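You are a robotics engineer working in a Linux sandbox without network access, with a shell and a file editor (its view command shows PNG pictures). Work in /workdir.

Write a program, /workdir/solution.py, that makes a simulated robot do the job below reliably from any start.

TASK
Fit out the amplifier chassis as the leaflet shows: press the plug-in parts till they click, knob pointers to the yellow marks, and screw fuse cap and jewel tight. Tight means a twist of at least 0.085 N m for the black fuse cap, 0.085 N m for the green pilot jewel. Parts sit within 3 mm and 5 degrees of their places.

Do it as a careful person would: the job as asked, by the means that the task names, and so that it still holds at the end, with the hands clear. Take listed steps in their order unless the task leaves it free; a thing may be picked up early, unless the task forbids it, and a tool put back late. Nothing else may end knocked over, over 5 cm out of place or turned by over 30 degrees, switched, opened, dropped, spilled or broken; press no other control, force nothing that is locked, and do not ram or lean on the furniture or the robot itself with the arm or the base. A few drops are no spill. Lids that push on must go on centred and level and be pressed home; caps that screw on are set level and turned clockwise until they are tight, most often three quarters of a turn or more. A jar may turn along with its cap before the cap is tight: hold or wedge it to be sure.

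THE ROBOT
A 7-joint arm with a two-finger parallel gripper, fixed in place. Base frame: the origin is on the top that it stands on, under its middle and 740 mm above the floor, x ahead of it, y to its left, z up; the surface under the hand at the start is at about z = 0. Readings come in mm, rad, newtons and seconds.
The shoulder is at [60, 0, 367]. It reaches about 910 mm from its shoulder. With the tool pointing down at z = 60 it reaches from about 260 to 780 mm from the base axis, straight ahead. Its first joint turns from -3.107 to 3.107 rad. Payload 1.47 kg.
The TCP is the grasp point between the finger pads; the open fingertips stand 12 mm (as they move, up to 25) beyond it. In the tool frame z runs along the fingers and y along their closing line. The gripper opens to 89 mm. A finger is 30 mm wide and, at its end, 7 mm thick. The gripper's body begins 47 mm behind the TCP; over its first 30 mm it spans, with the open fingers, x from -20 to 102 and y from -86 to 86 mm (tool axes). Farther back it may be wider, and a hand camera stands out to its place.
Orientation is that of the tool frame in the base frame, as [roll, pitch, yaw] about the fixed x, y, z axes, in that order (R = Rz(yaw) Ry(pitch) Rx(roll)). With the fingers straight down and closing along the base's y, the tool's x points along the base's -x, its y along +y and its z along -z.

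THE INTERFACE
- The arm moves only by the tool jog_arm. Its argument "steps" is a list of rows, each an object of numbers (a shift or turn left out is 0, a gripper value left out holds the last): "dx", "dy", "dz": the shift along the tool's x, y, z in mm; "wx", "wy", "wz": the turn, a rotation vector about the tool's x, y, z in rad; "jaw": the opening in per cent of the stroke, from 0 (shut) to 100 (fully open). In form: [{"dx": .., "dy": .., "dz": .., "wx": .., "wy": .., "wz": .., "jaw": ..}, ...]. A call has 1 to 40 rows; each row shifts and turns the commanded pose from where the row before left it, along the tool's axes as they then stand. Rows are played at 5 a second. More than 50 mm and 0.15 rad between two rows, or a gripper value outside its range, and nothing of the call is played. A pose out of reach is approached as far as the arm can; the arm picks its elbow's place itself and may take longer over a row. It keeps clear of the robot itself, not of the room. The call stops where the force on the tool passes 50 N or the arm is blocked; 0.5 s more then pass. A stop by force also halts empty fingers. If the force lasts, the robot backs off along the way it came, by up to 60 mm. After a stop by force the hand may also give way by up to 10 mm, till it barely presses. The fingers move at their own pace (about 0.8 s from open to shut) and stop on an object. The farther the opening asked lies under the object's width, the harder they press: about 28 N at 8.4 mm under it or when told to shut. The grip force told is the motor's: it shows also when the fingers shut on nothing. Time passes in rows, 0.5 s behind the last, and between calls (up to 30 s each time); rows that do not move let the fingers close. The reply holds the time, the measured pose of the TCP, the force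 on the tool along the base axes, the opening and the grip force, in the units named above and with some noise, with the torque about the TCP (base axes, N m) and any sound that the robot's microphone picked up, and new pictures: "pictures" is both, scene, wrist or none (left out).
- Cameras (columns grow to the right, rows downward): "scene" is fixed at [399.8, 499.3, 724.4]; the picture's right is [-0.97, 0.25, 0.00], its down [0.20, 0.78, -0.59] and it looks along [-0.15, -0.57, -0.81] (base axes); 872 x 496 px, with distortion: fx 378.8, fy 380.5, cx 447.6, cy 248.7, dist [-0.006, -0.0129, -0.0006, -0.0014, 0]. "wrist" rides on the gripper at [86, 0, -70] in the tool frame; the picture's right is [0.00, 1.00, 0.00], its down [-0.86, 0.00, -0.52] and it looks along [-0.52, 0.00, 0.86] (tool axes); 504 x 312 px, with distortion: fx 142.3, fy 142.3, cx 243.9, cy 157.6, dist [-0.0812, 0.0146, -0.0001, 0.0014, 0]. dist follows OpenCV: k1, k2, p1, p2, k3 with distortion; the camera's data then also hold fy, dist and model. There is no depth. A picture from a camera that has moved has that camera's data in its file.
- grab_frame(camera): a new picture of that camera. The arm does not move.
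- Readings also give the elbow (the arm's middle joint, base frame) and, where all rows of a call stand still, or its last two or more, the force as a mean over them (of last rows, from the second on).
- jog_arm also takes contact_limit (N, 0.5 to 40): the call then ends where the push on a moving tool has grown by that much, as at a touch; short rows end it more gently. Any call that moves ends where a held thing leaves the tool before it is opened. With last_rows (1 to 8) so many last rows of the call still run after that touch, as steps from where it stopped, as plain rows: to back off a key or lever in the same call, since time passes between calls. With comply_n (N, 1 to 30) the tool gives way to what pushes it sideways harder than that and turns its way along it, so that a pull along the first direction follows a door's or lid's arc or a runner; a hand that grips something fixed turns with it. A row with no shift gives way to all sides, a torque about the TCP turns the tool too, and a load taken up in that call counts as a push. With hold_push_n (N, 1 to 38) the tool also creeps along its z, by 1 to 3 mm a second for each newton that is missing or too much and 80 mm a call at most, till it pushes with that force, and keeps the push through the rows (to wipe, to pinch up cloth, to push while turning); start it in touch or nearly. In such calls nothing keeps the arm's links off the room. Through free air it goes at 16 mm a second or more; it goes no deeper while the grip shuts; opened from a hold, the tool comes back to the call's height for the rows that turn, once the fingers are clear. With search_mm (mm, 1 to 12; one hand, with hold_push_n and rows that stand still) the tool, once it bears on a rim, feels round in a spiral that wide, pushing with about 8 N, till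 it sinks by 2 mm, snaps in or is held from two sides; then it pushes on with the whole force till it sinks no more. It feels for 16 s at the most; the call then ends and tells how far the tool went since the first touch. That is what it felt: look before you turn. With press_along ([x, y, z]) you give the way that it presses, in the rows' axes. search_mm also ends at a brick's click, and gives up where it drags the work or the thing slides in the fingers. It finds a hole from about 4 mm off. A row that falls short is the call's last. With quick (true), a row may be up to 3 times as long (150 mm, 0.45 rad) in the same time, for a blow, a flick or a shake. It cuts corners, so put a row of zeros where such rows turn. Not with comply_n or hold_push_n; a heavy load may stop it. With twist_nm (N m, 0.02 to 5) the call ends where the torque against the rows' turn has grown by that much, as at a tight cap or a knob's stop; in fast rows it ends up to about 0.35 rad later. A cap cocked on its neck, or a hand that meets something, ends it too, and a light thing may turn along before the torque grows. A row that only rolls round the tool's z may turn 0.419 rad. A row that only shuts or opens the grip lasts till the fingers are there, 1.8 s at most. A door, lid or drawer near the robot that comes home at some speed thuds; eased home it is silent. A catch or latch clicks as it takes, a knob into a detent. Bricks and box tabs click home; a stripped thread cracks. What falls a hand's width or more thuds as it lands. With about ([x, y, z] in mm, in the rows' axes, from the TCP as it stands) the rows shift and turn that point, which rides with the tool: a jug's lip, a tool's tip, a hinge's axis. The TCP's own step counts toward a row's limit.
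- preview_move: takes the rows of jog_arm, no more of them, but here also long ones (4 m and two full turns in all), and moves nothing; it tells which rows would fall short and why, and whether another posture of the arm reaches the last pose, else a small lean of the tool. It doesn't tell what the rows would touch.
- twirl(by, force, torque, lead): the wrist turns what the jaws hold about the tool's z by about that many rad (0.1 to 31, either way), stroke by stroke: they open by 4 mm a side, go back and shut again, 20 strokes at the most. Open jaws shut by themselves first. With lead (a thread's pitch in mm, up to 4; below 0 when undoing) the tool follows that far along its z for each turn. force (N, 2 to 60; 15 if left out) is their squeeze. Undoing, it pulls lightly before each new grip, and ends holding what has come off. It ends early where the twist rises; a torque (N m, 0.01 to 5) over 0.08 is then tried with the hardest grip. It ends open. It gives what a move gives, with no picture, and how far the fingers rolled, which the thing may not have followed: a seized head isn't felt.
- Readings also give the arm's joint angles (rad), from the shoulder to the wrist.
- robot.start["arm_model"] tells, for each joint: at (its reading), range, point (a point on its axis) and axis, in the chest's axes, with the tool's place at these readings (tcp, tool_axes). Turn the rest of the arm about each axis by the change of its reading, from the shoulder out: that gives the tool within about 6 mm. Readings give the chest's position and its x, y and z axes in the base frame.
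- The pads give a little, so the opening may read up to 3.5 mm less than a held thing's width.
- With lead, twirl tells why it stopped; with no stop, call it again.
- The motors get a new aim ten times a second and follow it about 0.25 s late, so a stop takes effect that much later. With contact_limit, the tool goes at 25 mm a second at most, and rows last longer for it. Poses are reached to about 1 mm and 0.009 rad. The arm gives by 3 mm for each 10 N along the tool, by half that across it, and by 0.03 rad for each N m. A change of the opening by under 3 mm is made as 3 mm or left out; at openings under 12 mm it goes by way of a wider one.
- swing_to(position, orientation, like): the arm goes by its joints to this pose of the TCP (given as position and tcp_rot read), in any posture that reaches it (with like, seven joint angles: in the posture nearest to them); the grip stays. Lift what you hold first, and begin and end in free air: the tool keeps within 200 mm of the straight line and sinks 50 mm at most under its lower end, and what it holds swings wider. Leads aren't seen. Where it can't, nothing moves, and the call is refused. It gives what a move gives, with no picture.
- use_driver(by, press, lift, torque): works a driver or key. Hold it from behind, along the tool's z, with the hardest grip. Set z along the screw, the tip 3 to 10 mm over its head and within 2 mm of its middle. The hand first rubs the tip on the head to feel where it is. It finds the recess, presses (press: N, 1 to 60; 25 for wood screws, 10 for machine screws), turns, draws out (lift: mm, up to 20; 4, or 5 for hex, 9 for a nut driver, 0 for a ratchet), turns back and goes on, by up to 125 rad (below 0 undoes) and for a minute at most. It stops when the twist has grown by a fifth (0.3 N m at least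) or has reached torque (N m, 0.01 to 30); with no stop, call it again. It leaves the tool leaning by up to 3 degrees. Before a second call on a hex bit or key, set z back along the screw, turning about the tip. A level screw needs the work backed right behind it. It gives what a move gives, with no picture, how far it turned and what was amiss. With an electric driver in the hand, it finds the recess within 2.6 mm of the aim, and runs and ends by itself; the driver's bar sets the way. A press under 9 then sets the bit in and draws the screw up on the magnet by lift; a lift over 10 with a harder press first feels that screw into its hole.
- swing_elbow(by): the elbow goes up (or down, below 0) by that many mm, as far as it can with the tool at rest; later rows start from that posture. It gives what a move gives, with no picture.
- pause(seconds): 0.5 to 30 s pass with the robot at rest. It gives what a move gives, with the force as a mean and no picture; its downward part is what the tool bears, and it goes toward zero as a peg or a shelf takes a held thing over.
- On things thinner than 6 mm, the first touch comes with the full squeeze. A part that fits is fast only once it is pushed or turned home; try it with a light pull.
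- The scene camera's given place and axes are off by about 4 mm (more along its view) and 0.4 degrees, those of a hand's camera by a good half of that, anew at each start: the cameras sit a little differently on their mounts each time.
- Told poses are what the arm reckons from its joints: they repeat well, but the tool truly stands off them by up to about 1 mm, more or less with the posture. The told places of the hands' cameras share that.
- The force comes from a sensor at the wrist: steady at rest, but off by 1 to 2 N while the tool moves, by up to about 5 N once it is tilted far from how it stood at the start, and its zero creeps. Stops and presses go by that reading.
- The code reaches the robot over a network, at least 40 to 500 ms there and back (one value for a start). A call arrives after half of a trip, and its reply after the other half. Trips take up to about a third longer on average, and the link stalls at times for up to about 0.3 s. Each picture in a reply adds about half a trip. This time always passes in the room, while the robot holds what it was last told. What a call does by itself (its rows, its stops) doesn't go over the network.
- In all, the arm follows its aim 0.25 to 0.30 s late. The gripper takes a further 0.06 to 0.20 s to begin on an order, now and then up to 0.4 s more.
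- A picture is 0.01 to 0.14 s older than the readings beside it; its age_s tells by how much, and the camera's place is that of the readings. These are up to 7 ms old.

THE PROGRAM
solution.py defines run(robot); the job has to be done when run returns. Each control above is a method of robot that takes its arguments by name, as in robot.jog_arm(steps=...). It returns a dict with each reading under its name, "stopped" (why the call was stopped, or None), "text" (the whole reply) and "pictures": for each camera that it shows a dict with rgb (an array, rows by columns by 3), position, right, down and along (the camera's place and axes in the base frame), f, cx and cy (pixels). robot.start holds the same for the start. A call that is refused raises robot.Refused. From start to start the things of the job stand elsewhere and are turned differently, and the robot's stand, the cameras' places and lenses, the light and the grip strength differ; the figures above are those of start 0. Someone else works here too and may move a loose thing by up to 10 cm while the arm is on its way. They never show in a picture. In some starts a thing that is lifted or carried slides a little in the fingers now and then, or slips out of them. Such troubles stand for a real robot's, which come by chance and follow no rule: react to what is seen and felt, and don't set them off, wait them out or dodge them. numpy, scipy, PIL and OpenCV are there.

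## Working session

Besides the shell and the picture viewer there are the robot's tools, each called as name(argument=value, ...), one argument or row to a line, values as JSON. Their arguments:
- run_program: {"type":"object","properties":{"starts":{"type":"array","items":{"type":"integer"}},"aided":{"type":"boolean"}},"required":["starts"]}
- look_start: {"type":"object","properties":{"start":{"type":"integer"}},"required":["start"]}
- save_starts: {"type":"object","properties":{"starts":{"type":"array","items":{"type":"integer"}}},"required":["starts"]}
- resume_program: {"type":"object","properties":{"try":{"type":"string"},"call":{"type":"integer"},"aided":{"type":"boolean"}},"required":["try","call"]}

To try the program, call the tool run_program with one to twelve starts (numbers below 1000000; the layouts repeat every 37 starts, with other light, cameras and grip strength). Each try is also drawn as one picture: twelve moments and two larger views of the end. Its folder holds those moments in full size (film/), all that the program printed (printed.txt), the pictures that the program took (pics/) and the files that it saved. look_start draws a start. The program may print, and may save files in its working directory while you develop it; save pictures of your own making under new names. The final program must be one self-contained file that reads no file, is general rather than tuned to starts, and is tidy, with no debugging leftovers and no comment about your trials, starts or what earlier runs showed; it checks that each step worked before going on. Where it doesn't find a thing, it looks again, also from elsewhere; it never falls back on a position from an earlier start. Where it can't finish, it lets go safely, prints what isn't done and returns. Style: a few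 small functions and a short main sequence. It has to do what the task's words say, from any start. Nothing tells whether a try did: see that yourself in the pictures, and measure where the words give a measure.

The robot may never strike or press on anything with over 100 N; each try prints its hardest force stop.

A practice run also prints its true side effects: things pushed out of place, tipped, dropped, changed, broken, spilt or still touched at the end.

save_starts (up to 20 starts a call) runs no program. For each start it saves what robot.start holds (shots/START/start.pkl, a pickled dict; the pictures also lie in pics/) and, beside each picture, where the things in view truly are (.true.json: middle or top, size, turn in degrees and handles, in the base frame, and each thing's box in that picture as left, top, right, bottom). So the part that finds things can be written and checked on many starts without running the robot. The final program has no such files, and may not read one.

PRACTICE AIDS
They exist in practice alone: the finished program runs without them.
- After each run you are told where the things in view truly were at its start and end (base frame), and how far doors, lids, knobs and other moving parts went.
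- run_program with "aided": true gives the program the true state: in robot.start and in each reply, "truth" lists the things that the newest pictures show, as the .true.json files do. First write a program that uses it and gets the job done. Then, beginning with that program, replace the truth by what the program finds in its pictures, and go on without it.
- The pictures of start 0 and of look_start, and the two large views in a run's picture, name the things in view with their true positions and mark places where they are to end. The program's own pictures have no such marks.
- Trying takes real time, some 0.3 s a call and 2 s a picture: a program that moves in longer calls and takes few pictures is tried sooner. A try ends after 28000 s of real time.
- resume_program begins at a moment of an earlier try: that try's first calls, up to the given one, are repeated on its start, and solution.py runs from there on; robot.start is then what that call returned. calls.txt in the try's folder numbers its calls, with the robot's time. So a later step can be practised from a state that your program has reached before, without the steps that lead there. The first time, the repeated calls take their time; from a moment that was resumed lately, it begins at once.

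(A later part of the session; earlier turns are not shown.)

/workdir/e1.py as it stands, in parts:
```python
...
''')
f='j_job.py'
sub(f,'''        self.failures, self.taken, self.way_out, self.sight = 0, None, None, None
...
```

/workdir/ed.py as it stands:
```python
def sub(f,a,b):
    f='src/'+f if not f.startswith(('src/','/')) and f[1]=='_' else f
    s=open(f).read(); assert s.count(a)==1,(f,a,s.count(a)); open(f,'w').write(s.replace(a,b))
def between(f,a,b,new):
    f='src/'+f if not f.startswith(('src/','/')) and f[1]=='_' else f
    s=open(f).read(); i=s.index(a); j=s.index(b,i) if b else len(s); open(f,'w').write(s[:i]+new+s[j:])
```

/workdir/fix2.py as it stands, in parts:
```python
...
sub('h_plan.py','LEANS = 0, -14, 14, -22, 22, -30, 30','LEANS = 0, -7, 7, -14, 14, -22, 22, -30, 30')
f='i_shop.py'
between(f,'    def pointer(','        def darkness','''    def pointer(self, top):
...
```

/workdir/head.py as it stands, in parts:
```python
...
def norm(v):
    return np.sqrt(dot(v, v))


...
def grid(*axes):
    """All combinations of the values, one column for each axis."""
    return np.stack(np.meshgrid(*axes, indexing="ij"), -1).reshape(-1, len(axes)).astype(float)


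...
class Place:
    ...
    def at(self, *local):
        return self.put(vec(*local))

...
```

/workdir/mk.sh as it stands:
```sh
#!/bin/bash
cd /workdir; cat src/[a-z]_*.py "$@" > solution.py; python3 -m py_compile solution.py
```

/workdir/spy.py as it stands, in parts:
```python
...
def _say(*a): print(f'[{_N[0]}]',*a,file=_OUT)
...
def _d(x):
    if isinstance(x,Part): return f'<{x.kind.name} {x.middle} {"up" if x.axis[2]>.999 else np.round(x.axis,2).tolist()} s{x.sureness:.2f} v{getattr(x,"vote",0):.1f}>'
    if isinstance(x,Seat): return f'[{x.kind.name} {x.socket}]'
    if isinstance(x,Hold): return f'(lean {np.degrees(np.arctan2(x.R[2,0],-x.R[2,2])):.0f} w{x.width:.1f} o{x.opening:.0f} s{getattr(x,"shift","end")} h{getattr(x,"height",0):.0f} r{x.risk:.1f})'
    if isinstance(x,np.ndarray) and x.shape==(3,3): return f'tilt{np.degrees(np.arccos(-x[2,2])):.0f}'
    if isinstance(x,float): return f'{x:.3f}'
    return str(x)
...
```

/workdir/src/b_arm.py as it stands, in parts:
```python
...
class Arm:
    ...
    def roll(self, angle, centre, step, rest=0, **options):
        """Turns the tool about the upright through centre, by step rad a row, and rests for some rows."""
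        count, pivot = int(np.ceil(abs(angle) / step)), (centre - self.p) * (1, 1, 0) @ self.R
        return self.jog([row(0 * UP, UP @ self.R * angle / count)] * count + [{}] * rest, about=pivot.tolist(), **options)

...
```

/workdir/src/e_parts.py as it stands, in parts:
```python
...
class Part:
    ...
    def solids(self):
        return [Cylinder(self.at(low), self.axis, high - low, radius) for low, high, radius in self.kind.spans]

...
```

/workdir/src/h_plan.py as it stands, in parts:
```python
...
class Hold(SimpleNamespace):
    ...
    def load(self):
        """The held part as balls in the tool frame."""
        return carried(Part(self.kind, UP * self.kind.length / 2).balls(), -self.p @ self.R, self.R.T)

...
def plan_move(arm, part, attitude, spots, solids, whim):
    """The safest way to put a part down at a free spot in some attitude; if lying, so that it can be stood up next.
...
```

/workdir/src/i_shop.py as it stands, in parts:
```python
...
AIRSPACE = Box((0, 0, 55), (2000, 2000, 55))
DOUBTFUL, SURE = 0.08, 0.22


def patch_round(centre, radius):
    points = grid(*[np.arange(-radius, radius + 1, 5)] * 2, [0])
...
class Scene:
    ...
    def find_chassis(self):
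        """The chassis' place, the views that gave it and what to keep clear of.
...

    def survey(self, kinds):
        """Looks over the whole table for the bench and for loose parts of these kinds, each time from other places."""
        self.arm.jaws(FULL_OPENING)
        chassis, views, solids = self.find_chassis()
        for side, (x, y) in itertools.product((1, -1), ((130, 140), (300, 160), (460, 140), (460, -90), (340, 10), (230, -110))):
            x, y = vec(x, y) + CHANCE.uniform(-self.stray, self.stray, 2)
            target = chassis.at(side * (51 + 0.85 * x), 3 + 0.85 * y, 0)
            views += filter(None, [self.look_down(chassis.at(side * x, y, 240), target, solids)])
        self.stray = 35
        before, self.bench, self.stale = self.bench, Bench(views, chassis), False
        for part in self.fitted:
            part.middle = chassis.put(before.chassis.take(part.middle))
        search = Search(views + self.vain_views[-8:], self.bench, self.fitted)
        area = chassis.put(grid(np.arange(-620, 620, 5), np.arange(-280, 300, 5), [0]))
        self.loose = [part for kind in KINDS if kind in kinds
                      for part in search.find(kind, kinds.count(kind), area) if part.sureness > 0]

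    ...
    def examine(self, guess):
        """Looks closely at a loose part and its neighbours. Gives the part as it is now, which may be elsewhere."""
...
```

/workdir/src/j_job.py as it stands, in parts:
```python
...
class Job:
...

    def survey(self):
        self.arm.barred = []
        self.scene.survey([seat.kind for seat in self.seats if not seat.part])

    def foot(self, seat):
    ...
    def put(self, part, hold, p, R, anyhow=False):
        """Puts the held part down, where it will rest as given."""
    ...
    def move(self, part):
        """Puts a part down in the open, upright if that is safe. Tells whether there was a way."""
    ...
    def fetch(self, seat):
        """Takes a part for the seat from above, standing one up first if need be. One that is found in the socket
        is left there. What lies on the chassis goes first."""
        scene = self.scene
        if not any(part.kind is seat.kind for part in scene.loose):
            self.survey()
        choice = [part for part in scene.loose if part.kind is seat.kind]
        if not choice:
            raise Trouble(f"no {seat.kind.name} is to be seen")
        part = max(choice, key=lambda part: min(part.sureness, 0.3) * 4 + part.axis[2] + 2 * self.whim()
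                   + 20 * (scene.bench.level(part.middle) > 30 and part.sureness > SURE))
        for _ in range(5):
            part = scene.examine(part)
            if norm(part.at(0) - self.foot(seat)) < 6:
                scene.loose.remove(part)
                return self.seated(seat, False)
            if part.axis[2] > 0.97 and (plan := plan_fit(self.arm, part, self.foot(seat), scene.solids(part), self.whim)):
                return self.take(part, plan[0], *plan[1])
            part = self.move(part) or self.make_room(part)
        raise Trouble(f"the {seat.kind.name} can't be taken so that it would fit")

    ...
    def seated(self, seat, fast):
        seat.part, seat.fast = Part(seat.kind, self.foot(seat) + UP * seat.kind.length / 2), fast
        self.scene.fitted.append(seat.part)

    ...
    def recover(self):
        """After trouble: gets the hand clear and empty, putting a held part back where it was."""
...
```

View /workdir/v/a.png

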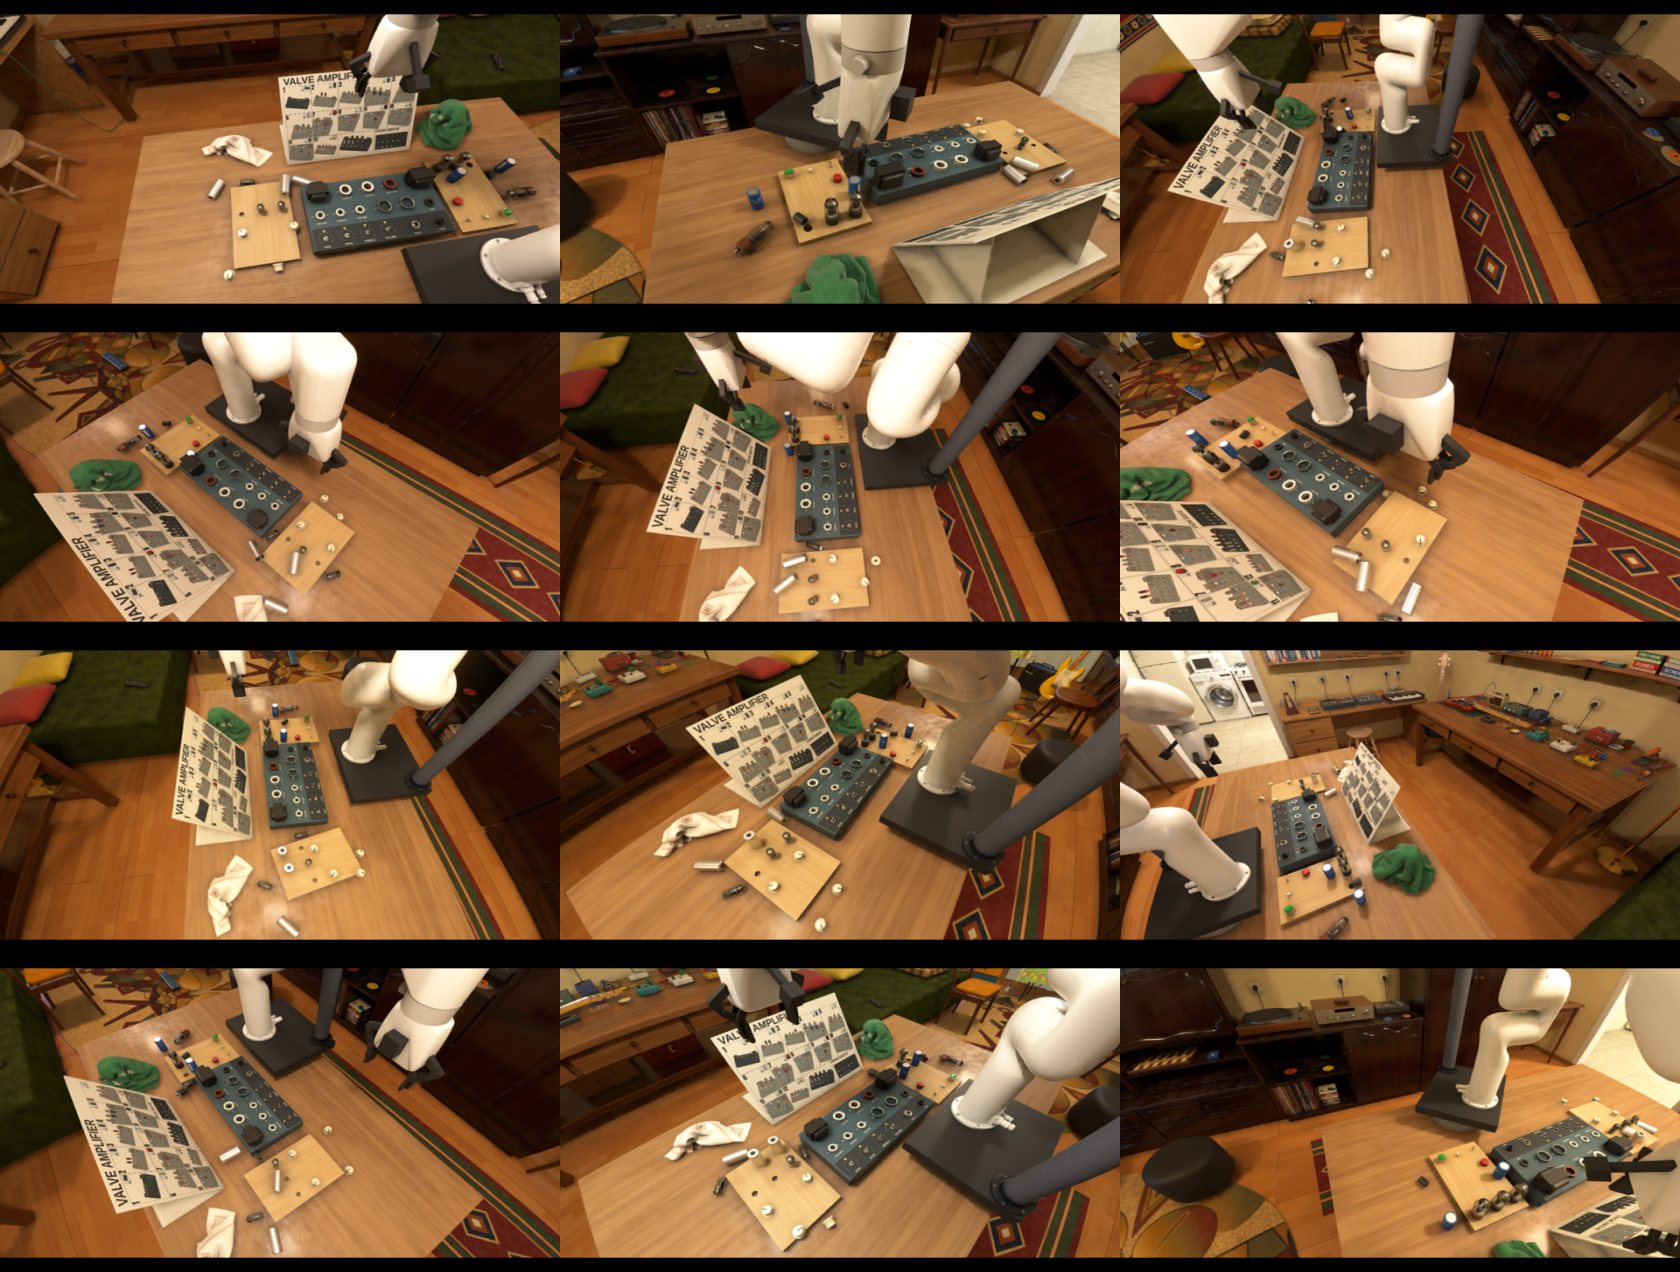

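```bash
cd /workdir && cp -r src old/src16 && python3 - <<'EOF'
from ed import sub
sub('i_shop.py','''DOUBTFUL, SURE = 0.08, 0.22
''','''DOUBTFUL, SURE = 0.08, 0.22
STATIONS = [(130, 140), (300, 160), (460, 140), (460, -90), (340, 10), (230, -110)]  # for the camera, on either side of the chassis
FAR_STATIONS = [(230, -300), (460, -300), (660, -120), (660, 130), (400, 330)]
''')
sub('i_shop.py','''    def survey(self, kinds):
        """Looks over the whole table for the bench and for loose parts of these kinds, each time from other places."""
''','''    def survey(self, kinds, wide):
        """Looks for the bench and for loose parts of these kinds, each time from other places;
        if wide, also as far off as a dropped part may roll."""
''')
sub('i_shop.py','''((130, 140), (300, 160), (460, 140), (460, -90), (340, 10), (230, -110))):''','''STATIONS + wide * FAR_STATIONS):''')
sub('i_shop.py','''        area = chassis.put(grid(np.arange(-620, 620, 5), np.arange(-280, 300, 5), [0]))
''','''        more = 160 * wide
        area = chassis.put(grid(np.arange(-620 - more, 620 + more, 5), np.arange(-280 - more, 300 + more, 5), [0]))
''')
sub('j_job.py','''    def survey(self):
        self.arm.barred = []
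        self.scene.survey([seat.kind for seat in self.seats if not seat.part])
''','''    def survey(self, wide):
        self.arm.barred = []
        self.scene.survey([seat.kind for seat in self.seats if not seat.part], wide)
''')
sub('j_job.py','''            self.survey()
        choice''','''            self.survey(wide=True)
        choice''')
sub('j_job.py','''                self.survey()
''','''                self.survey(wide=self.failures > 3)
''')
EOF
cat > cfg.py <<'EOF'
_MINUTES=40
import glob as _g
_ST=_pickle.load(open(sorted(_g.glob('/workdir/shots/*/start.pkl'))[0],'rb'))
_ainit=Arm.__init__
def _an(self,robot):
    robot.start=dict(robot.start,arm_model=_ST['arm_model']); _ainit(self,robot)
Arm.__init__=_an
def _setup(job):
    job.scene.fitted.append(None); ch=job.scene.find_chassis()[0]; job.scene.fitted.clear()
    job.scene.bench=_B=SimpleNamespace(chassis=ch)
    for s in job.seats[:19]: job.seated(s,True); s.done=True
    job.seats[19].failures=1
EOF
./mk.sh spy.py; sed -n '1700,1723p' runs/049_start234/calls.txt | tr '\n' ';'
```

```text
1700 3303.6 s grab_frame;1701 3311.9 s jog_arm;1702 3313.7 s swing_to;1703 3315.8 s jog_arm;1704 3316.0 s grab_frame;1705 3318.1 s jog_arm;1706 3320.8 s jog_arm;1707 3322.2 s jog_arm;1708 3324.5 s jog_arm;1709 3326.6 s jog_arm;1710 3328.2 s swing_to;1711 3329.5 s swing_to;1712 3330.8 s swing_to;1713 3332.1 s swing_to;1714 3333.3 s swing_to;1715 3334.5 s swing_to;1716 3335.3 s swing_to;1717 3336.6 s jog_arm;1718 3338.3 s jog_arm;1719 3340.8 s swing_to;1720 3342.9 s swing_to;1721 3343.0 s grab_frame;1722 3344.8 s swing_to;1723 3346.8 s swing_to;
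```

resume_program(
  try="049_start234",
  call=1721,
)

```text
start 234: the program ran to its end; ended at 3335 s after 0 calls; force stops 0; side effects: none; picture: runs/050_start234/film.png
truly, at the start (base frame, mm): amplifier chassis middle [272.0, 167.0, 51.0], turned -87.0 degrees; blue filter capacitor middle [333.0, -95.0, 49.0], turned 162.0 degrees; blue filter capacitor middle [311.0, -267.0, 15.0], turned 2.0 degrees; white cartridge fuse middle [197.0, -73.0, 21.0], turned -90.0 degrees; black-based output valve middle [382.0, -73.0, 53.0], turned -90.0 degrees; black-based output valve middle [382.0, -130.0, 53.0], turned -90.0 degrees; brown-based rectifier valve middle [382.0, -187.0, 56.0], turned -90.0 degrees; preamp valve middle [465.0, 476.0, 11.0], turned -116.0 degrees; screening can middle [396.0, 621.0, 14.0], turned 37.0 degrees; preamp valve middle [318.0, 490.0, 41.0], turned -90.0 degrees; screening can middle [388.0, 460.0, 32.0], turned -138.0 degrees; preamp valve middle [318.0, 433.0, 41.0], turned -90.0 degrees; screening can middle [398.0, 366.0, 14.0], turned 86.0 degrees; cream pointer knob middle [257.0, 547.0, 28.0], turned -55.0 degrees; cream pointer knob middle [250.0, 417.0, 28.0], turned 115.0 degrees; cream pointer knob middle [152.0, 625.0, 10.0], turned -49.0 degrees
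truly, at the end (base frame, mm): amplifier chassis middle [272.0, 167.0, 51.0], turned -87.0 degrees; blue filter capacitor middle [268.0, 145.0, 83.0], turned 47.0 degrees; blue filter capacitor middle [270.0, 80.0, 83.0], turned -74.0 degrees; black-based output valve middle [333.0, 238.0, 100.0], turned 0.0 degrees; black-based output valve middle [336.0, 173.0, 100.0], turned -56.0 degrees; brown-based rectifier valve middle [339.0, 106.0, 103.0], turned -41.0 degrees; screening can middle [264.0, 267.0, 84.0], turned -11.0 degrees; screening can middle [262.0, 322.0, 84.0], turned -26.0 degrees; screening can middle [267.0, 212.0, 84.0], turned 164.0 degrees; cream pointer knob middle [200.0, 209.0, 65.0], turned -94.0 degrees; cream pointer knob middle [197.0, 264.0, 65.0], turned -85.0 degrees; cream pointer knob middle [134.0, 595.0, 10.0], turned -70.0 degrees; cream pointer knob middle [195.0, 319.0, 65.0], turned -85.0 degrees; red link plug middle [267.0, 15.0, 66.0], turned -56.0 degrees; black fuse cap middle [207.0, 12.0, 75.0], turned 83.0 degrees; green pilot jewel middle [206.0, 79.0, 72.0], turned 159.0 degrees
LIMIT
```

```bash
cd /workdir && cat > cfg.py <<'EOF'
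_MINUTES=30
def _setup(job):
    plan={234:[(KNOB,(-192,-357)),(FUSE_CAP,(660,-200))],271:[(CAN,(-420,-340)),(BULB,(300,-320))],272:[(CAPACITOR,(700,60)),(KNOB,(-480,-330))]}[_S]
    job.survey(False); sc=job.scene; seats=[]
    for kind,xy in plan:
        try:
            part=sc.examine(max([p for p in sc.loose if p.kind is kind],key=lambda p:p.axis[2]))
            spots=[sc.bench.chassis.at(xy[0]*f,xy[1]*f,0) for f in (1,.95)]
            way=plan_move(job.arm,part,kind.tilt,spots,sc.solids(part),job.whim)
            if way[0]==np.inf: way=plan_move(job.arm,part,0,spots,sc.solids(part),job.whim)
            if way[0]==np.inf: _say('!! no far move',kind.name); continue
            _,hold,take,put,goal=way; job.take(part,hold,*take); job.put(goal,hold,*put); _say('## FAR',_d(goal),sc.bench.chassis.take(goal.middle))
        except Trouble as e: _say('!! setup',e); job.recover()
    job.survey(False); _say('## wide'); t=_time.process_time(); job.survey(True); _say('## cpu',_time.process_time()-t)
    for kind,xy in plan:
        far=[p for p in sc.loose if p.kind is kind and norm(p.middle-sc.bench.chassis.at(*xy,0))<70]
        _say('## found',kind.name,len(far))
        try:
            if far: _say('## moved',_d(job.move(sc.examine(far[0]))))
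        except Trouble as e: _say('!! far',e); job.recover()
    job.seats=[]
    raise _Limit
EOF
./mk.sh spy.py
```

```text
(no output)
```

run_program(
  starts=[234,271,272],
  aided=true,
)

```text
start 234: the program ran to its end; ended at 531 s after 303 calls; force stops 0; side effects: none; picture: runs/051_start234/film.png
truly, at the start (base frame, mm): amplifier chassis middle [272.0, 167.0, 51.0], turned -87.0 degrees; blue filter capacitor middle [333.0, -95.0, 49.0], turned 162.0 degrees; blue filter capacitor middle [311.0, -267.0, 15.0], turned 2.0 degrees; white cartridge fuse middle [197.0, -73.0, 21.0], turned -90.0 degrees; black-based output valve middle [382.0, -73.0, 53.0], turned -90.0 degrees; black-based output valve middle [382.0, -130.0, 53.0], turned -90.0 degrees; brown-based rectifier valve middle [382.0, -187.0, 56.0], turned -90.0 degrees; preamp valve middle [465.0, 476.0, 11.0], turned -116.0 degrees; screening can middle [396.0, 621.0, 14.0], turned 37.0 degrees; preamp valve middle [318.0, 490.0, 41.0], turned -90.0 degrees; screening can middle [388.0, 460.0, 32.0], turned -138.0 degrees; preamp valve middle [318.0, 433.0, 41.0], turned -90.0 degrees; screening can middle [398.0, 366.0, 14.0], turned 86.0 degrees; cream pointer knob middle [257.0, 547.0, 28.0], turned -55.0 degrees; cream pointer knob middle [250.0, 417.0, 28.0], turned 115.0 degrees; cream pointer knob middle [152.0, 625.0, 10.0], turned -49.0 degrees
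truly, at the end (base frame, mm): amplifier chassis middle [272.0, 167.0, 51.0], turned -87.0 degrees; blue filter capacitor middle [333.0, -95.0, 49.0], turned 162.0 degrees; blue filter capacitor middle [311.0, -267.0, 15.0], turned 2.0 degrees; white cartridge fuse middle [197.0, -73.0, 21.0], turned -90.0 degrees; black-based output valve middle [382.0, -73.0, 53.0], turned -90.0 degrees; black-based output valve middle [382.0, -130.0, 53.0], turned -90.0 degrees; brown-based rectifier valve middle [382.0, -187.0, 56.0], turned -90.0 degrees; preamp valve middle [465.0, 476.0, 11.0], turned -116.0 degrees; screening can middle [396.0, 621.0, 14.0], turned 37.0 degrees; preamp valve middle [318.0, 490.0, 41.0], turned -90.0 degrees; screening can middle [388.0, 460.0, 32.0], turned -138.0 degrees; preamp valve middle [318.0, 433.0, 41.0], turned -90.0 degrees; screening can middle [398.0, 366.0, 14.0], turned 86.0 degrees; cream pointer knob middle [257.0, 547.0, 28.0], turned -55.0 degrees; cream pointer knob middle [250.0, 417.0, 28.0], turned 115.0 degrees; cream pointer knob middle [152.0, 625.0, 10.0], turned -49.0 degrees
LIMIT

start 271: the program ran to its end; ended at 584 s after 340 calls; force stops 0; side effects: none; picture: runs/051_start271/film.png
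truly, at the start (base frame, mm): amplifier chassis middle [272.0, 167.0, 51.0], turned -87.0 degrees; blue filter capacitor middle [333.0, -95.0, 49.0], turned 162.0 degrees; blue filter capacitor middle [311.0, -267.0, 15.0], turned 2.0 degrees; white cartridge fuse middle [197.0, -73.0, 21.0], turned -90.0 degrees; black-based output valve middle [382.0, -73.0, 53.0], turned -90.0 degrees; black-based output valve middle [382.0, -130.0, 53.0], turned -90.0 degrees; brown-based rectifier valve middle [382.0, -187.0, 56.0], turned -90.0 degrees; preamp valve middle [465.0, 476.0, 11.0], turned -116.0 degrees; screening can middle [396.0, 621.0, 14.0], turned 37.0 degrees; preamp valve middle [318.0, 490.0, 41.0], turned -90.0 degrees; screening can middle [388.0, 460.0, 32.0], turned -138.0 degrees; preamp valve middle [318.0, 433.0, 41.0], turned -90.0 degrees; screening can middle [398.0, 366.0, 14.0], turned 86.0 degrees; cream pointer knob middle [257.0, 547.0, 28.0], turned -55.0 degrees; cream pointer knob middle [250.0, 417.0, 28.0], turned 115.0 degrees; cream pointer knob middle [152.0, 625.0, 10.0], turned -49.0 degrees
truly, at the end (base frame, mm): amplifier chassis middle [272.0, 167.0, 51.0], turned -87.0 degrees; blue filter capacitor middle [333.0, -95.0, 49.0], turned 162.0 degrees; blue filter capacitor middle [311.0, -267.0, 15.0], turned 2.0 degrees; white cartridge fuse middle [197.0, -73.0, 21.0], turned -90.0 degrees; black-based output valve middle [382.0, -73.0, 53.0], turned -90.0 degrees; black-based output valve middle [382.0, -130.0, 53.0], turned -90.0 degrees; brown-based rectifier valve middle [382.0, -187.0, 56.0], turned -90.0 degrees; preamp valve middle [465.0, 476.0, 11.0], turned -116.0 degrees; screening can middle [396.0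, 621.0, 14.0], turned 37.0 degrees; preamp valve middle [318.0, 490.0, 41.0], turned -90.0 degrees; screening can middle [388.0, 460.0, 32.0], turned -138.0 degrees; preamp valve middle [318.0, 433.0, 41.0], turned -90.0 degrees; screening can middle [68.0, 416.0, 32.0], turned 52.0 degrees; cream pointer knob middle [257.0, 547.0, 28.0], turned -55.0 degrees; cream pointer knob middle [250.0, 417.0, 28.0], turned 115.0 degrees; cream pointer knob middle [152.0, 625.0, 10.0], turned -49.0 degrees
LIMIT

start 272: the program ran to its end; ended at 595 s after 292 calls; force stops 0; side effects: capacitor on the floor; picture: runs/051_start272/film.png
truly, at the start (base frame, mm): amplifier chassis middle [248.0, 128.0, 51.0], turned -90.0 degrees; blue filter capacitor middle [410.0, -64.0, 31.0], turned 7.0 degrees; blue filter capacitor middle [349.0, -292.0, 31.0], turned 106.0 degrees; black-based output valve middle [382.0, -123.0, 53.0], turned -90.0 degrees; black-based output valve middle [382.0, -180.0, 53.0], turned -90.0 degrees; brown-based rectifier valve middle [382.0, -237.0, 56.0], turned -90.0 degrees; preamp valve middle [320.0, 558.0, 11.0], turned 35.0 degrees; screening can middle [391.0, 597.0, 14.0], turned -68.0 degrees; preamp valve middle [318.0, 438.0, 41.0], turned -90.0 degrees; screening can middle [400.0, 435.0, 32.0], turned 145.0 degrees; preamp valve middle [319.0, 381.0, 41.0], turned -90.0 degrees; screening can middle [387.0, 361.0, 32.0], turned -100.0 degrees; cream pointer knob middle [257.0, 495.0, 28.0], turned -55.0 degrees; cream pointer knob middle [258.0, 381.0, 28.0], turned -110.0 degrees; cream pointer knob middle [123.0, 496.0, 10.0], turned -143.0 degrees; cream pointer knob middle [124.0, 412.0, 10.0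], turned 145.0 degrees
truly, at the end (base frame, mm): amplifier chassis middle [248.0, 128.0, 51.0], turned -90.0 degrees; blue filter capacitor middle [349.0, -292.0, 31.0], turned 106.0 degrees; black-based output valve middle [382.0, -123.0, 53.0], turned -90.0 degrees; black-based output valve middle [382.0, -180.0, 53.0], turned -90.0 degrees; brown-based rectifier valve middle [382.0, -237.0, 56.0], turned -90.0 degrees; preamp valve middle [320.0, 558.0, 11.0], turned 35.0 degrees; screening can middle [391.0, 597.0, 14.0], turned -68.0 degrees; preamp valve middle [318.0, 438.0, 41.0], turned -90.0 degrees; screening can middle [400.0, 435.0, 32.0], turned 145.0 degrees; preamp valve middle [319.0, 381.0, 41.0], turned -90.0 degrees; screening can middle [387.0, 361.0, 32.0], turned -100.0 degrees; cream pointer knob middle [257.0, 495.0, 28.0], turned -55.0 degrees; cream pointer knob middle [258.0, 381.0, 28.0], turned -110.0 degrees; cream pointer knob middle [123.0, 496.0, 10.0], turned -143.0 degrees; cream pointer knob middle [55.0, 412.0, 10.0], turned 23.0 degrees; red link plug middle [257.0, -123.0, 24.0], turned -90.0 degrees
LIMIT
```

```bash
cd /workdir; for s in 234 271 272; do echo "== $s"; grep -vE '^      <(out|rec|pre|lin|jew|fuse \[)' runs/051_start$s/trace.txt | awk '/## wide/{w=1} w||!/^      /' | cut -c1-170; done
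```

```text
== 234
[68] survey [271.152, 168.391, 4.758] [2.0, 335.0, 55.0] 20 
[78] examine <knob [128.3 504.4   9.5] up s0.79 v0.0>
[78] take <knob [128.3 504.4   9.5] up s0.79 v0.0> (lean 54 w22.3 o40 s-10.0 h19 r1.6) [118.7 507.7  33.8] tilt54
[88] ##  stopped in row 4: the held thing left the tool; the commanded pose is now the measured one [118.5 506.9 158.9]
[88] !! take the arm stopped in row 4: the held thing left the tool; the commanded pose is now the measured one
[88] !! setup the arm stopped in row 4: the held thing left the tool; the commanded pose is now the measured one
[100] examine <fuse cap [ 408.  -249.5   10.3] [-0.96, 0.28, 0.0] s0.79 v0.0>
[100] take <fuse cap [ 408.  -249.5   10.3] [-0.96, 0.28, 0.0] s0.79 v0.0> (lean -90 w28.0 o42 send h0 r1.2) [ 406.3 -255.2   33.3] tilt0
[113] put <fuse cap [ 101.2 -500.    10.3] [-0.87, -0.5, 0.0] s1.00 v0.0> (lean -90 w28.0 o42 send h0 r1.2) [ 104.2 -505.2   33.3] tilt0
[122] ~T-0.4
[125] ## FAR <fuse cap [ 101.2 -500.    10.3] [-0.87, -0.5, 0.0] s1.00 v0.0> [ 660.  -200.    10.3]
[184] survey [271.206, 168.483, 4.757] [-6.0, 331.0, 55.0] 19 
[184] ## wide
[272] survey [271.102, 168.379, 4.756] [8.0, 333.0, 55.0] 20 
      <capacitor [ 311.  -265.2   15. ] [0.03, -1.0, 0.0] s0.80 v0.0> 
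      <capacitor [333.1 -94.1  49. ] up s0.74 v0.0> 
      <screening can [396.5 621.2  14.4] [-0.59, 0.81, 0.0] s0.75 v0.0> 
      <screening can [388.5 458.8  32.4] [-0.69, 0.73, 0.0] s0.69 v0.0> 
      <screening can [401.1 365.   14.4] [-1.0, 0.07, 0.0] s0.64 v0.0> 
      <fuse cap [ 100.3 -497.8   10.3] [0.87, 0.5, 0.0] s0.52 v0.0> 
      <pilot bulb [ 196.8 -129.1   18. ] up s0.30 v0.0> 
      <knob [151.5 626.4   9.5] [0.0, 0.0, -1.0] s0.74 v0.0> 
      <knob [250.2 417.4  27.5] up s0.66 v0.0> 
      <knob [ 81.6 512.1   9.5] [0.0, 0.0, -1.0] s0.67 v0.0> 
      <knob [257.9 548.1  27.5] up s0.56 v0.0>
[272] ## cpu 32.29116496099999
[272] ## found knob 0
[272] ## found fuse cap 1
[282] examine <fuse cap [ 100.8 -497.9   10.3] [-0.89, -0.46, 0.0] s0.50 v0.0>
[282] take <fuse cap [ 100.8 -497.9   10.3] [-0.89, -0.46, 0.0] s0.50 v0.0> (lean 47 w20.6 o33 s2.5 h14 r1.7) [  85.7 -505.8   31.1] tilt43
[291] put <fuse cap [ 422.9 -325.4   14. ] up s1.00 v0.0> (lean 47 w20.6 o33 s2.5 h14 r1.7) [ 412.5 -343.4   31. ] tilt47
[300] ~T-1.5
[303] ## moved <fuse cap [ 422.9 -325.4   14. ] up s1.00 v0.0>
[303] !! LIMIT
[303] end 9 min, cpu 89 s, rss 300 MB
== 271
[60] survey [271.097, 165.632, 4.764] [1.0, 337.0, 55.0] 20 
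[69] examine <screening can [399.2 363.5  14.4] [-1.0, 0.06, 0.0] s0.70 v0.0>
[69] take <screening can [399.2 363.5  14.4] [-1.0, 0.06, 0.0] s0.70 v0.0> (lean 90 w28.8 o41 s-7.5 h32 r0.5) [399.2 363.5  31.6] tilt0
[79] put <screening can [-71.9 547.6  14.4] [-0.5, 0.87, 0.0] s1.00 v0.0> (lean 90 w28.8 o41 s-7.5 h32 r0.5) [-71.9 547.6  31.6] tilt0
[86] ~T-0.6
[89] ## FAR <screening can [-71.9 547.6  14.4] [-0.5, 0.87, 0.0] s1.00 v0.0> [-399.  -323.    14.4]
[99] examine <pilot bulb [ 196.7 -131.2   18. ] up s0.34 v0.0>
[99] take <pilot bulb [ 196.7 -131.2   18. ] up s0.34 v0.0> (lean 62 w10.7 o23 s-7.5 h28 r3.3) [ 195.7 -145.6   45.7] tilt62
[111] put <pilot bulb [ -33.1 -150.4    5.4] [0.5, -0.87, 0.0] s1.00 v0.0> (lean 62 w10.7 o23 s-7.5 h28 r3.3) [ -22.6 -168.6   31.4] tilt8
[125] ~T1.1
[128] ## FAR <pilot bulb [ -33.1 -150.4    5.4] [0.5, -0.87, 0.0] s1.00 v0.0> [ 300.  -320.     5.4]
[192] survey [270.989, 165.856, 4.763] [2.0, 333.0, 55.0] 18 
[192] ## wide
[285] survey [271.058, 165.779, 4.763] [-4.0, 331.0, 55.0] 20 
      <capacitor [ 311.  -268.6   15. ] [0.05, -1.0, 0.0] s0.75 v0.0> 
      <capacitor [332.3 -96.7  49. ] up s0.69 v0.0> 
      <screening can [396.  618.2  14.4] [-0.6, 0.8, 0.0] s0.76 v0.0> 
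      <screening can [387.7 457.4  32.4] [-0.69, 0.73, 0.0] s0.66 v0.0> 
      <screening can [-68.8 547.4  14.4] [-0.52, 0.85, 0.0] s0.69 v0.0> 
      <fuse cap [ 408.3 -251.8   10.3] [-0.98, 0.21, 0.0] s0.71 v0.0> 
      <pilot bulb [ -31.6 -154.4    5.4] [0.42, -0.91, 0.0] s0.49 v0.0> 
      <knob [151.9 622.6   9.5] [0.0, 0.0, -1.0] s0.73 v0.0> 
      <knob [127.7 500.8   9.5] up s0.71 v0.0> 
      <knob [250.  415.   27.5] up s0.63 v0.0> 
      <knob [256.8 544.8  27.5] up s0.61 v0.0>
[285] ## cpu 29.361769284000005
[285] ## found screening can 1
[294] examine <screening can [-69.  548.   14.4] [-0.51, 0.86, 0.0] s0.69 v0.0>
[294] take <screening can [-69.  548.   14.4] [-0.51, 0.86, 0.0] s0.69 v0.0> (lean 62 w28.8 o41 s-2.5 h27 r0.9) [-72.3 553.5  33.7] tilt28
[305] put <screening can [ 68.2 415.8  32. ] up s1.00 v0.0> (lean 62 w28.8 o41 s-2.5 h27 r0.9) [ 87.5 415.8  38.5] tilt62
[312] ~T-1.4
[315] ## moved <screening can [ 68.2 415.8  32. ] up s1.00 v0.0>
[315] ## found pilot bulb 1
[329] examine <pilot bulb [ -29.7 -155.     5.4] [0.43, -0.9, 0.0] s0.40 v0.0>
[329] take <pilot bulb [ -29.7 -155.     5.4] [0.43, -0.9, 0.0] s0.40 v0.0> (lean -25 w10.7 o23 s-10.0 h10 r2.8) [ -21.  -173.3   25.9] tilt65
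[338] !! take the pilot bulb has moved
[338] !! far the pilot bulb has moved
[340] !! LIMIT
[340] end 9 min, cpu 88 s, rss 300 MB
== 272
[62] survey [247.542, 128.126, 4.721] [1.0, 352.0, 55.0] 20 
[70] examine <capacitor [410. -64.  31.] up s0.77 v0.0>
[70] take <capacitor [410. -64.  31.] up s0.77 v0.0> (lean -25 w30.0 o42 s-2.5 h16 r0.8) [414.2 -51.8  38.4] tilt25
[80] put <capacitor [ 313.5 -571.3   15. ] [0.5, 0.87, 0.0] s1.00 v0.0> (lean -25 w30.0 o42 s-2.5 h16 r0.8) [ 317.2 -565.    27.9] tilt65
[89] ~T0.7
[90] ## thud 
[92] ## FAR <capacitor [ 313.5 -571.3   15. ] [0.5, 0.87, 0.0] s1.00 v0.0> [700.  60.  15.]
[103] examine <knob [125.1 411.6   9.5] up s0.77 v0.0>
[103] take <knob [125.1 411.6   9.5] up s0.77 v0.0> (lean 54 w22.3 o40 s-10.0 h19 r1.6) [115.1 409.6  33.8] tilt54
[115] put <knob [-86.5 605.3  12.8] [0.86, -0.49, -0.16] s1.00 v0.0> (lean 54 w22.3 o40 s-10.0 h19 r1.6) [-67.5 594.4  30.2] tilt25
[122] ~T-0.4
[125] ## FAR <knob [-86.5 605.3  12.8] [0.86, -0.49, -0.16] s1.00 v0.0> [-480.  -330.    12.8]
[179] survey [247.821, 128.42, 4.721] [2.0, 353.0, 55.0] 18 
[179] ## wide
[266] survey [247.62, 128.201, 4.721] [7.0, 351.0, 55.0] 19 
      <capacitor [ 349.1 -292.    31. ] up s0.76 v0.0> 
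      <screening can [392.  596.5  14.4] [-0.93, -0.37, 0.0] s0.80 v0.0> 
      <screening can [400.7 435.1  32.4] [-0.54, -0.84, 0.0] s0.72 v0.0> 
      <screening can [385.8 360.4  32.4] [0.98, -0.21, 0.0] s0.66 v0.0> 
      <fuse cap [ 302.5 -308.2   10.3] [-0.81, 0.59, 0.0] s0.70 v0.0> 
      <pilot bulb [ 197.3 -180.2   18. ] up s0.28 v0.0> 
      <knob [123.  494.8   9.5] [0.0, 0.0, -1.0] s0.72 v0.0> 
      <knob [258.3 379.7  27.5] up s0.61 v0.0> 
      <knob [257.2 494.2  27.5] up s0.62 v0.0> 
      <knob [-81.9 606.2  12.8] [0.79, -0.6, -0.16] s0.40 v0.0>
[266] ## cpu 29.263516384000006
[266] ## found capacitor 0
[266] ## found knob 1
[273] examine <knob [-82.  606.5  12.8] [0.8, -0.58, -0.16] s0.61 v0.0>
[273] take <knob [-82.  606.5  12.8] [0.8, -0.58, -0.16] s0.61 v0.0> (lean -40 w23.2 o40 s-2.5 h4 r1.9) [-69. 597.  29.] tilt59
[284] put <knob [ 55.2 406.6   9.5] up s1.00 v0.0> (lean -40 w23.2 o40 s-2.5 h4 r1.9) [ 55.2 420.4  31.3] tilt23
[289] ~T1.4
[292] ## moved <knob [ 55.2 406.6   9.5] up s1.00 v0.0>
[292] !! LIMIT
[292] end 9 min, cpu 94 s, rss 300 MB
```

View /workdir/runs/051_start272/film.png

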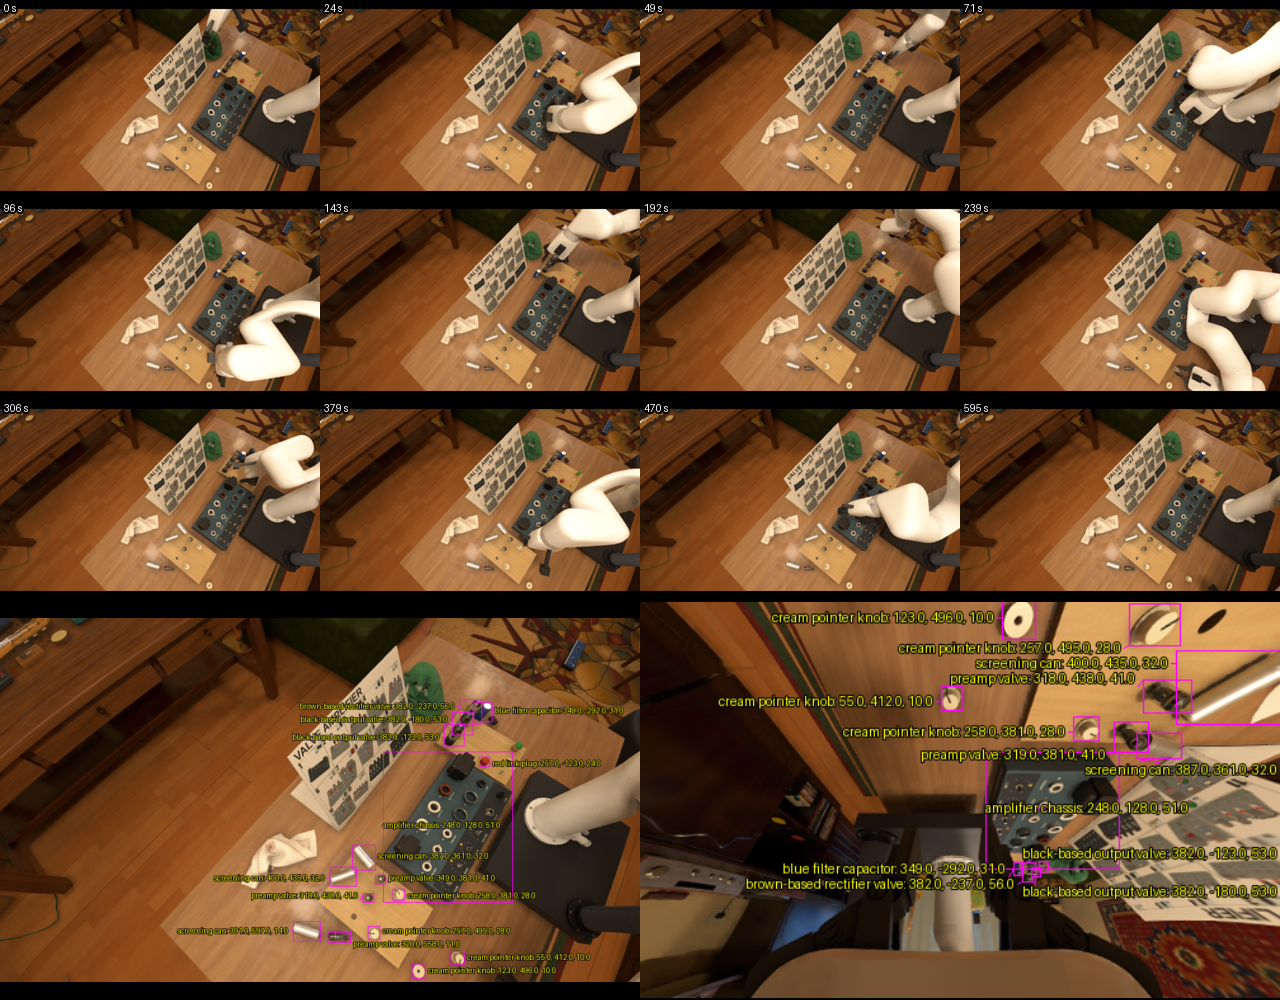

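```bash
cd /workdir && cat mk.sh && ./mk.sh && wc solution.py && grep -n -E "open\(|pickle|truth|import " solution.py | cut -c1-160 && diff <(cut -c1-200 old/solution_049.py) <(cut -c1-200 solution.py)
```

```text
#!/bin/bash
cd /workdir; cat src/[a-z]_*.py "$@" > solution.py; python3 -m py_compile solution.py
  2162  12542 135125 solution.py
1:import base64
2:import functools
3:import io
4:import itertools
5:import lzma
6:from types import SimpleNamespace
8:import cv2
9:import numpy as np
10:from numpy.lib.stride_tricks import sliding_window_view
11:from scipy.optimize import least_squares
12:from scipy.spatial.transform import Rotation
13:from scipy.special import softmax
1218a1219,1220
> STATIONS = [(130, 140), (300, 160), (460, 140), (460, -90), (340, 10), (230, -110)]  # for the camera, on either side of the chassis
> FAR_STATIONS = [(230, -300), (460, -300), (660, -120), (660, 130), (400, 330)]
1297,1298c1299,1301
<     def survey(self, kinds):
<         """Looks over the whole table for the bench and for loose parts of these kinds, each time from other places."""
---
>     def survey(self, kinds, wide):
>         """Looks for the bench and for loose parts of these kinds, each time from other places;
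>         if wide, also as far off as a dropped part may roll."""
1301c1304
<         for side, (x, y) in itertools.product((1, -1), ((130, 140), (300, 160), (460, 140), (460, -90), (340, 10), (230, -110))):
---
>         for side, (x, y) in itertools.product((1, -1), STATIONS + wide * FAR_STATIONS):
1310c1313,1314
<         area = chassis.put(grid(np.arange(-620, 620, 5), np.arange(-280, 300, 5), [0]))
---
>         more = 160 * wide
>         area = chassis.put(grid(np.arange(-620 - more, 620 + more, 5), np.arange(-280 - more, 300 + more, 5), [0]))
1408c1412
<     def survey(self):
---
>     def survey(self, wide):
1410c1414
<         self.scene.survey([seat.kind for seat in self.seats if not seat.part])
---
>         self.scene.survey([seat.kind for seat in self.seats if not seat.part], wide)
1515c1519
<             self.survey()
---
>             self.survey(wide=True)
1796c1800
<                 self.survey()
---
>                 self.survey(wide=self.failures > 3)
```

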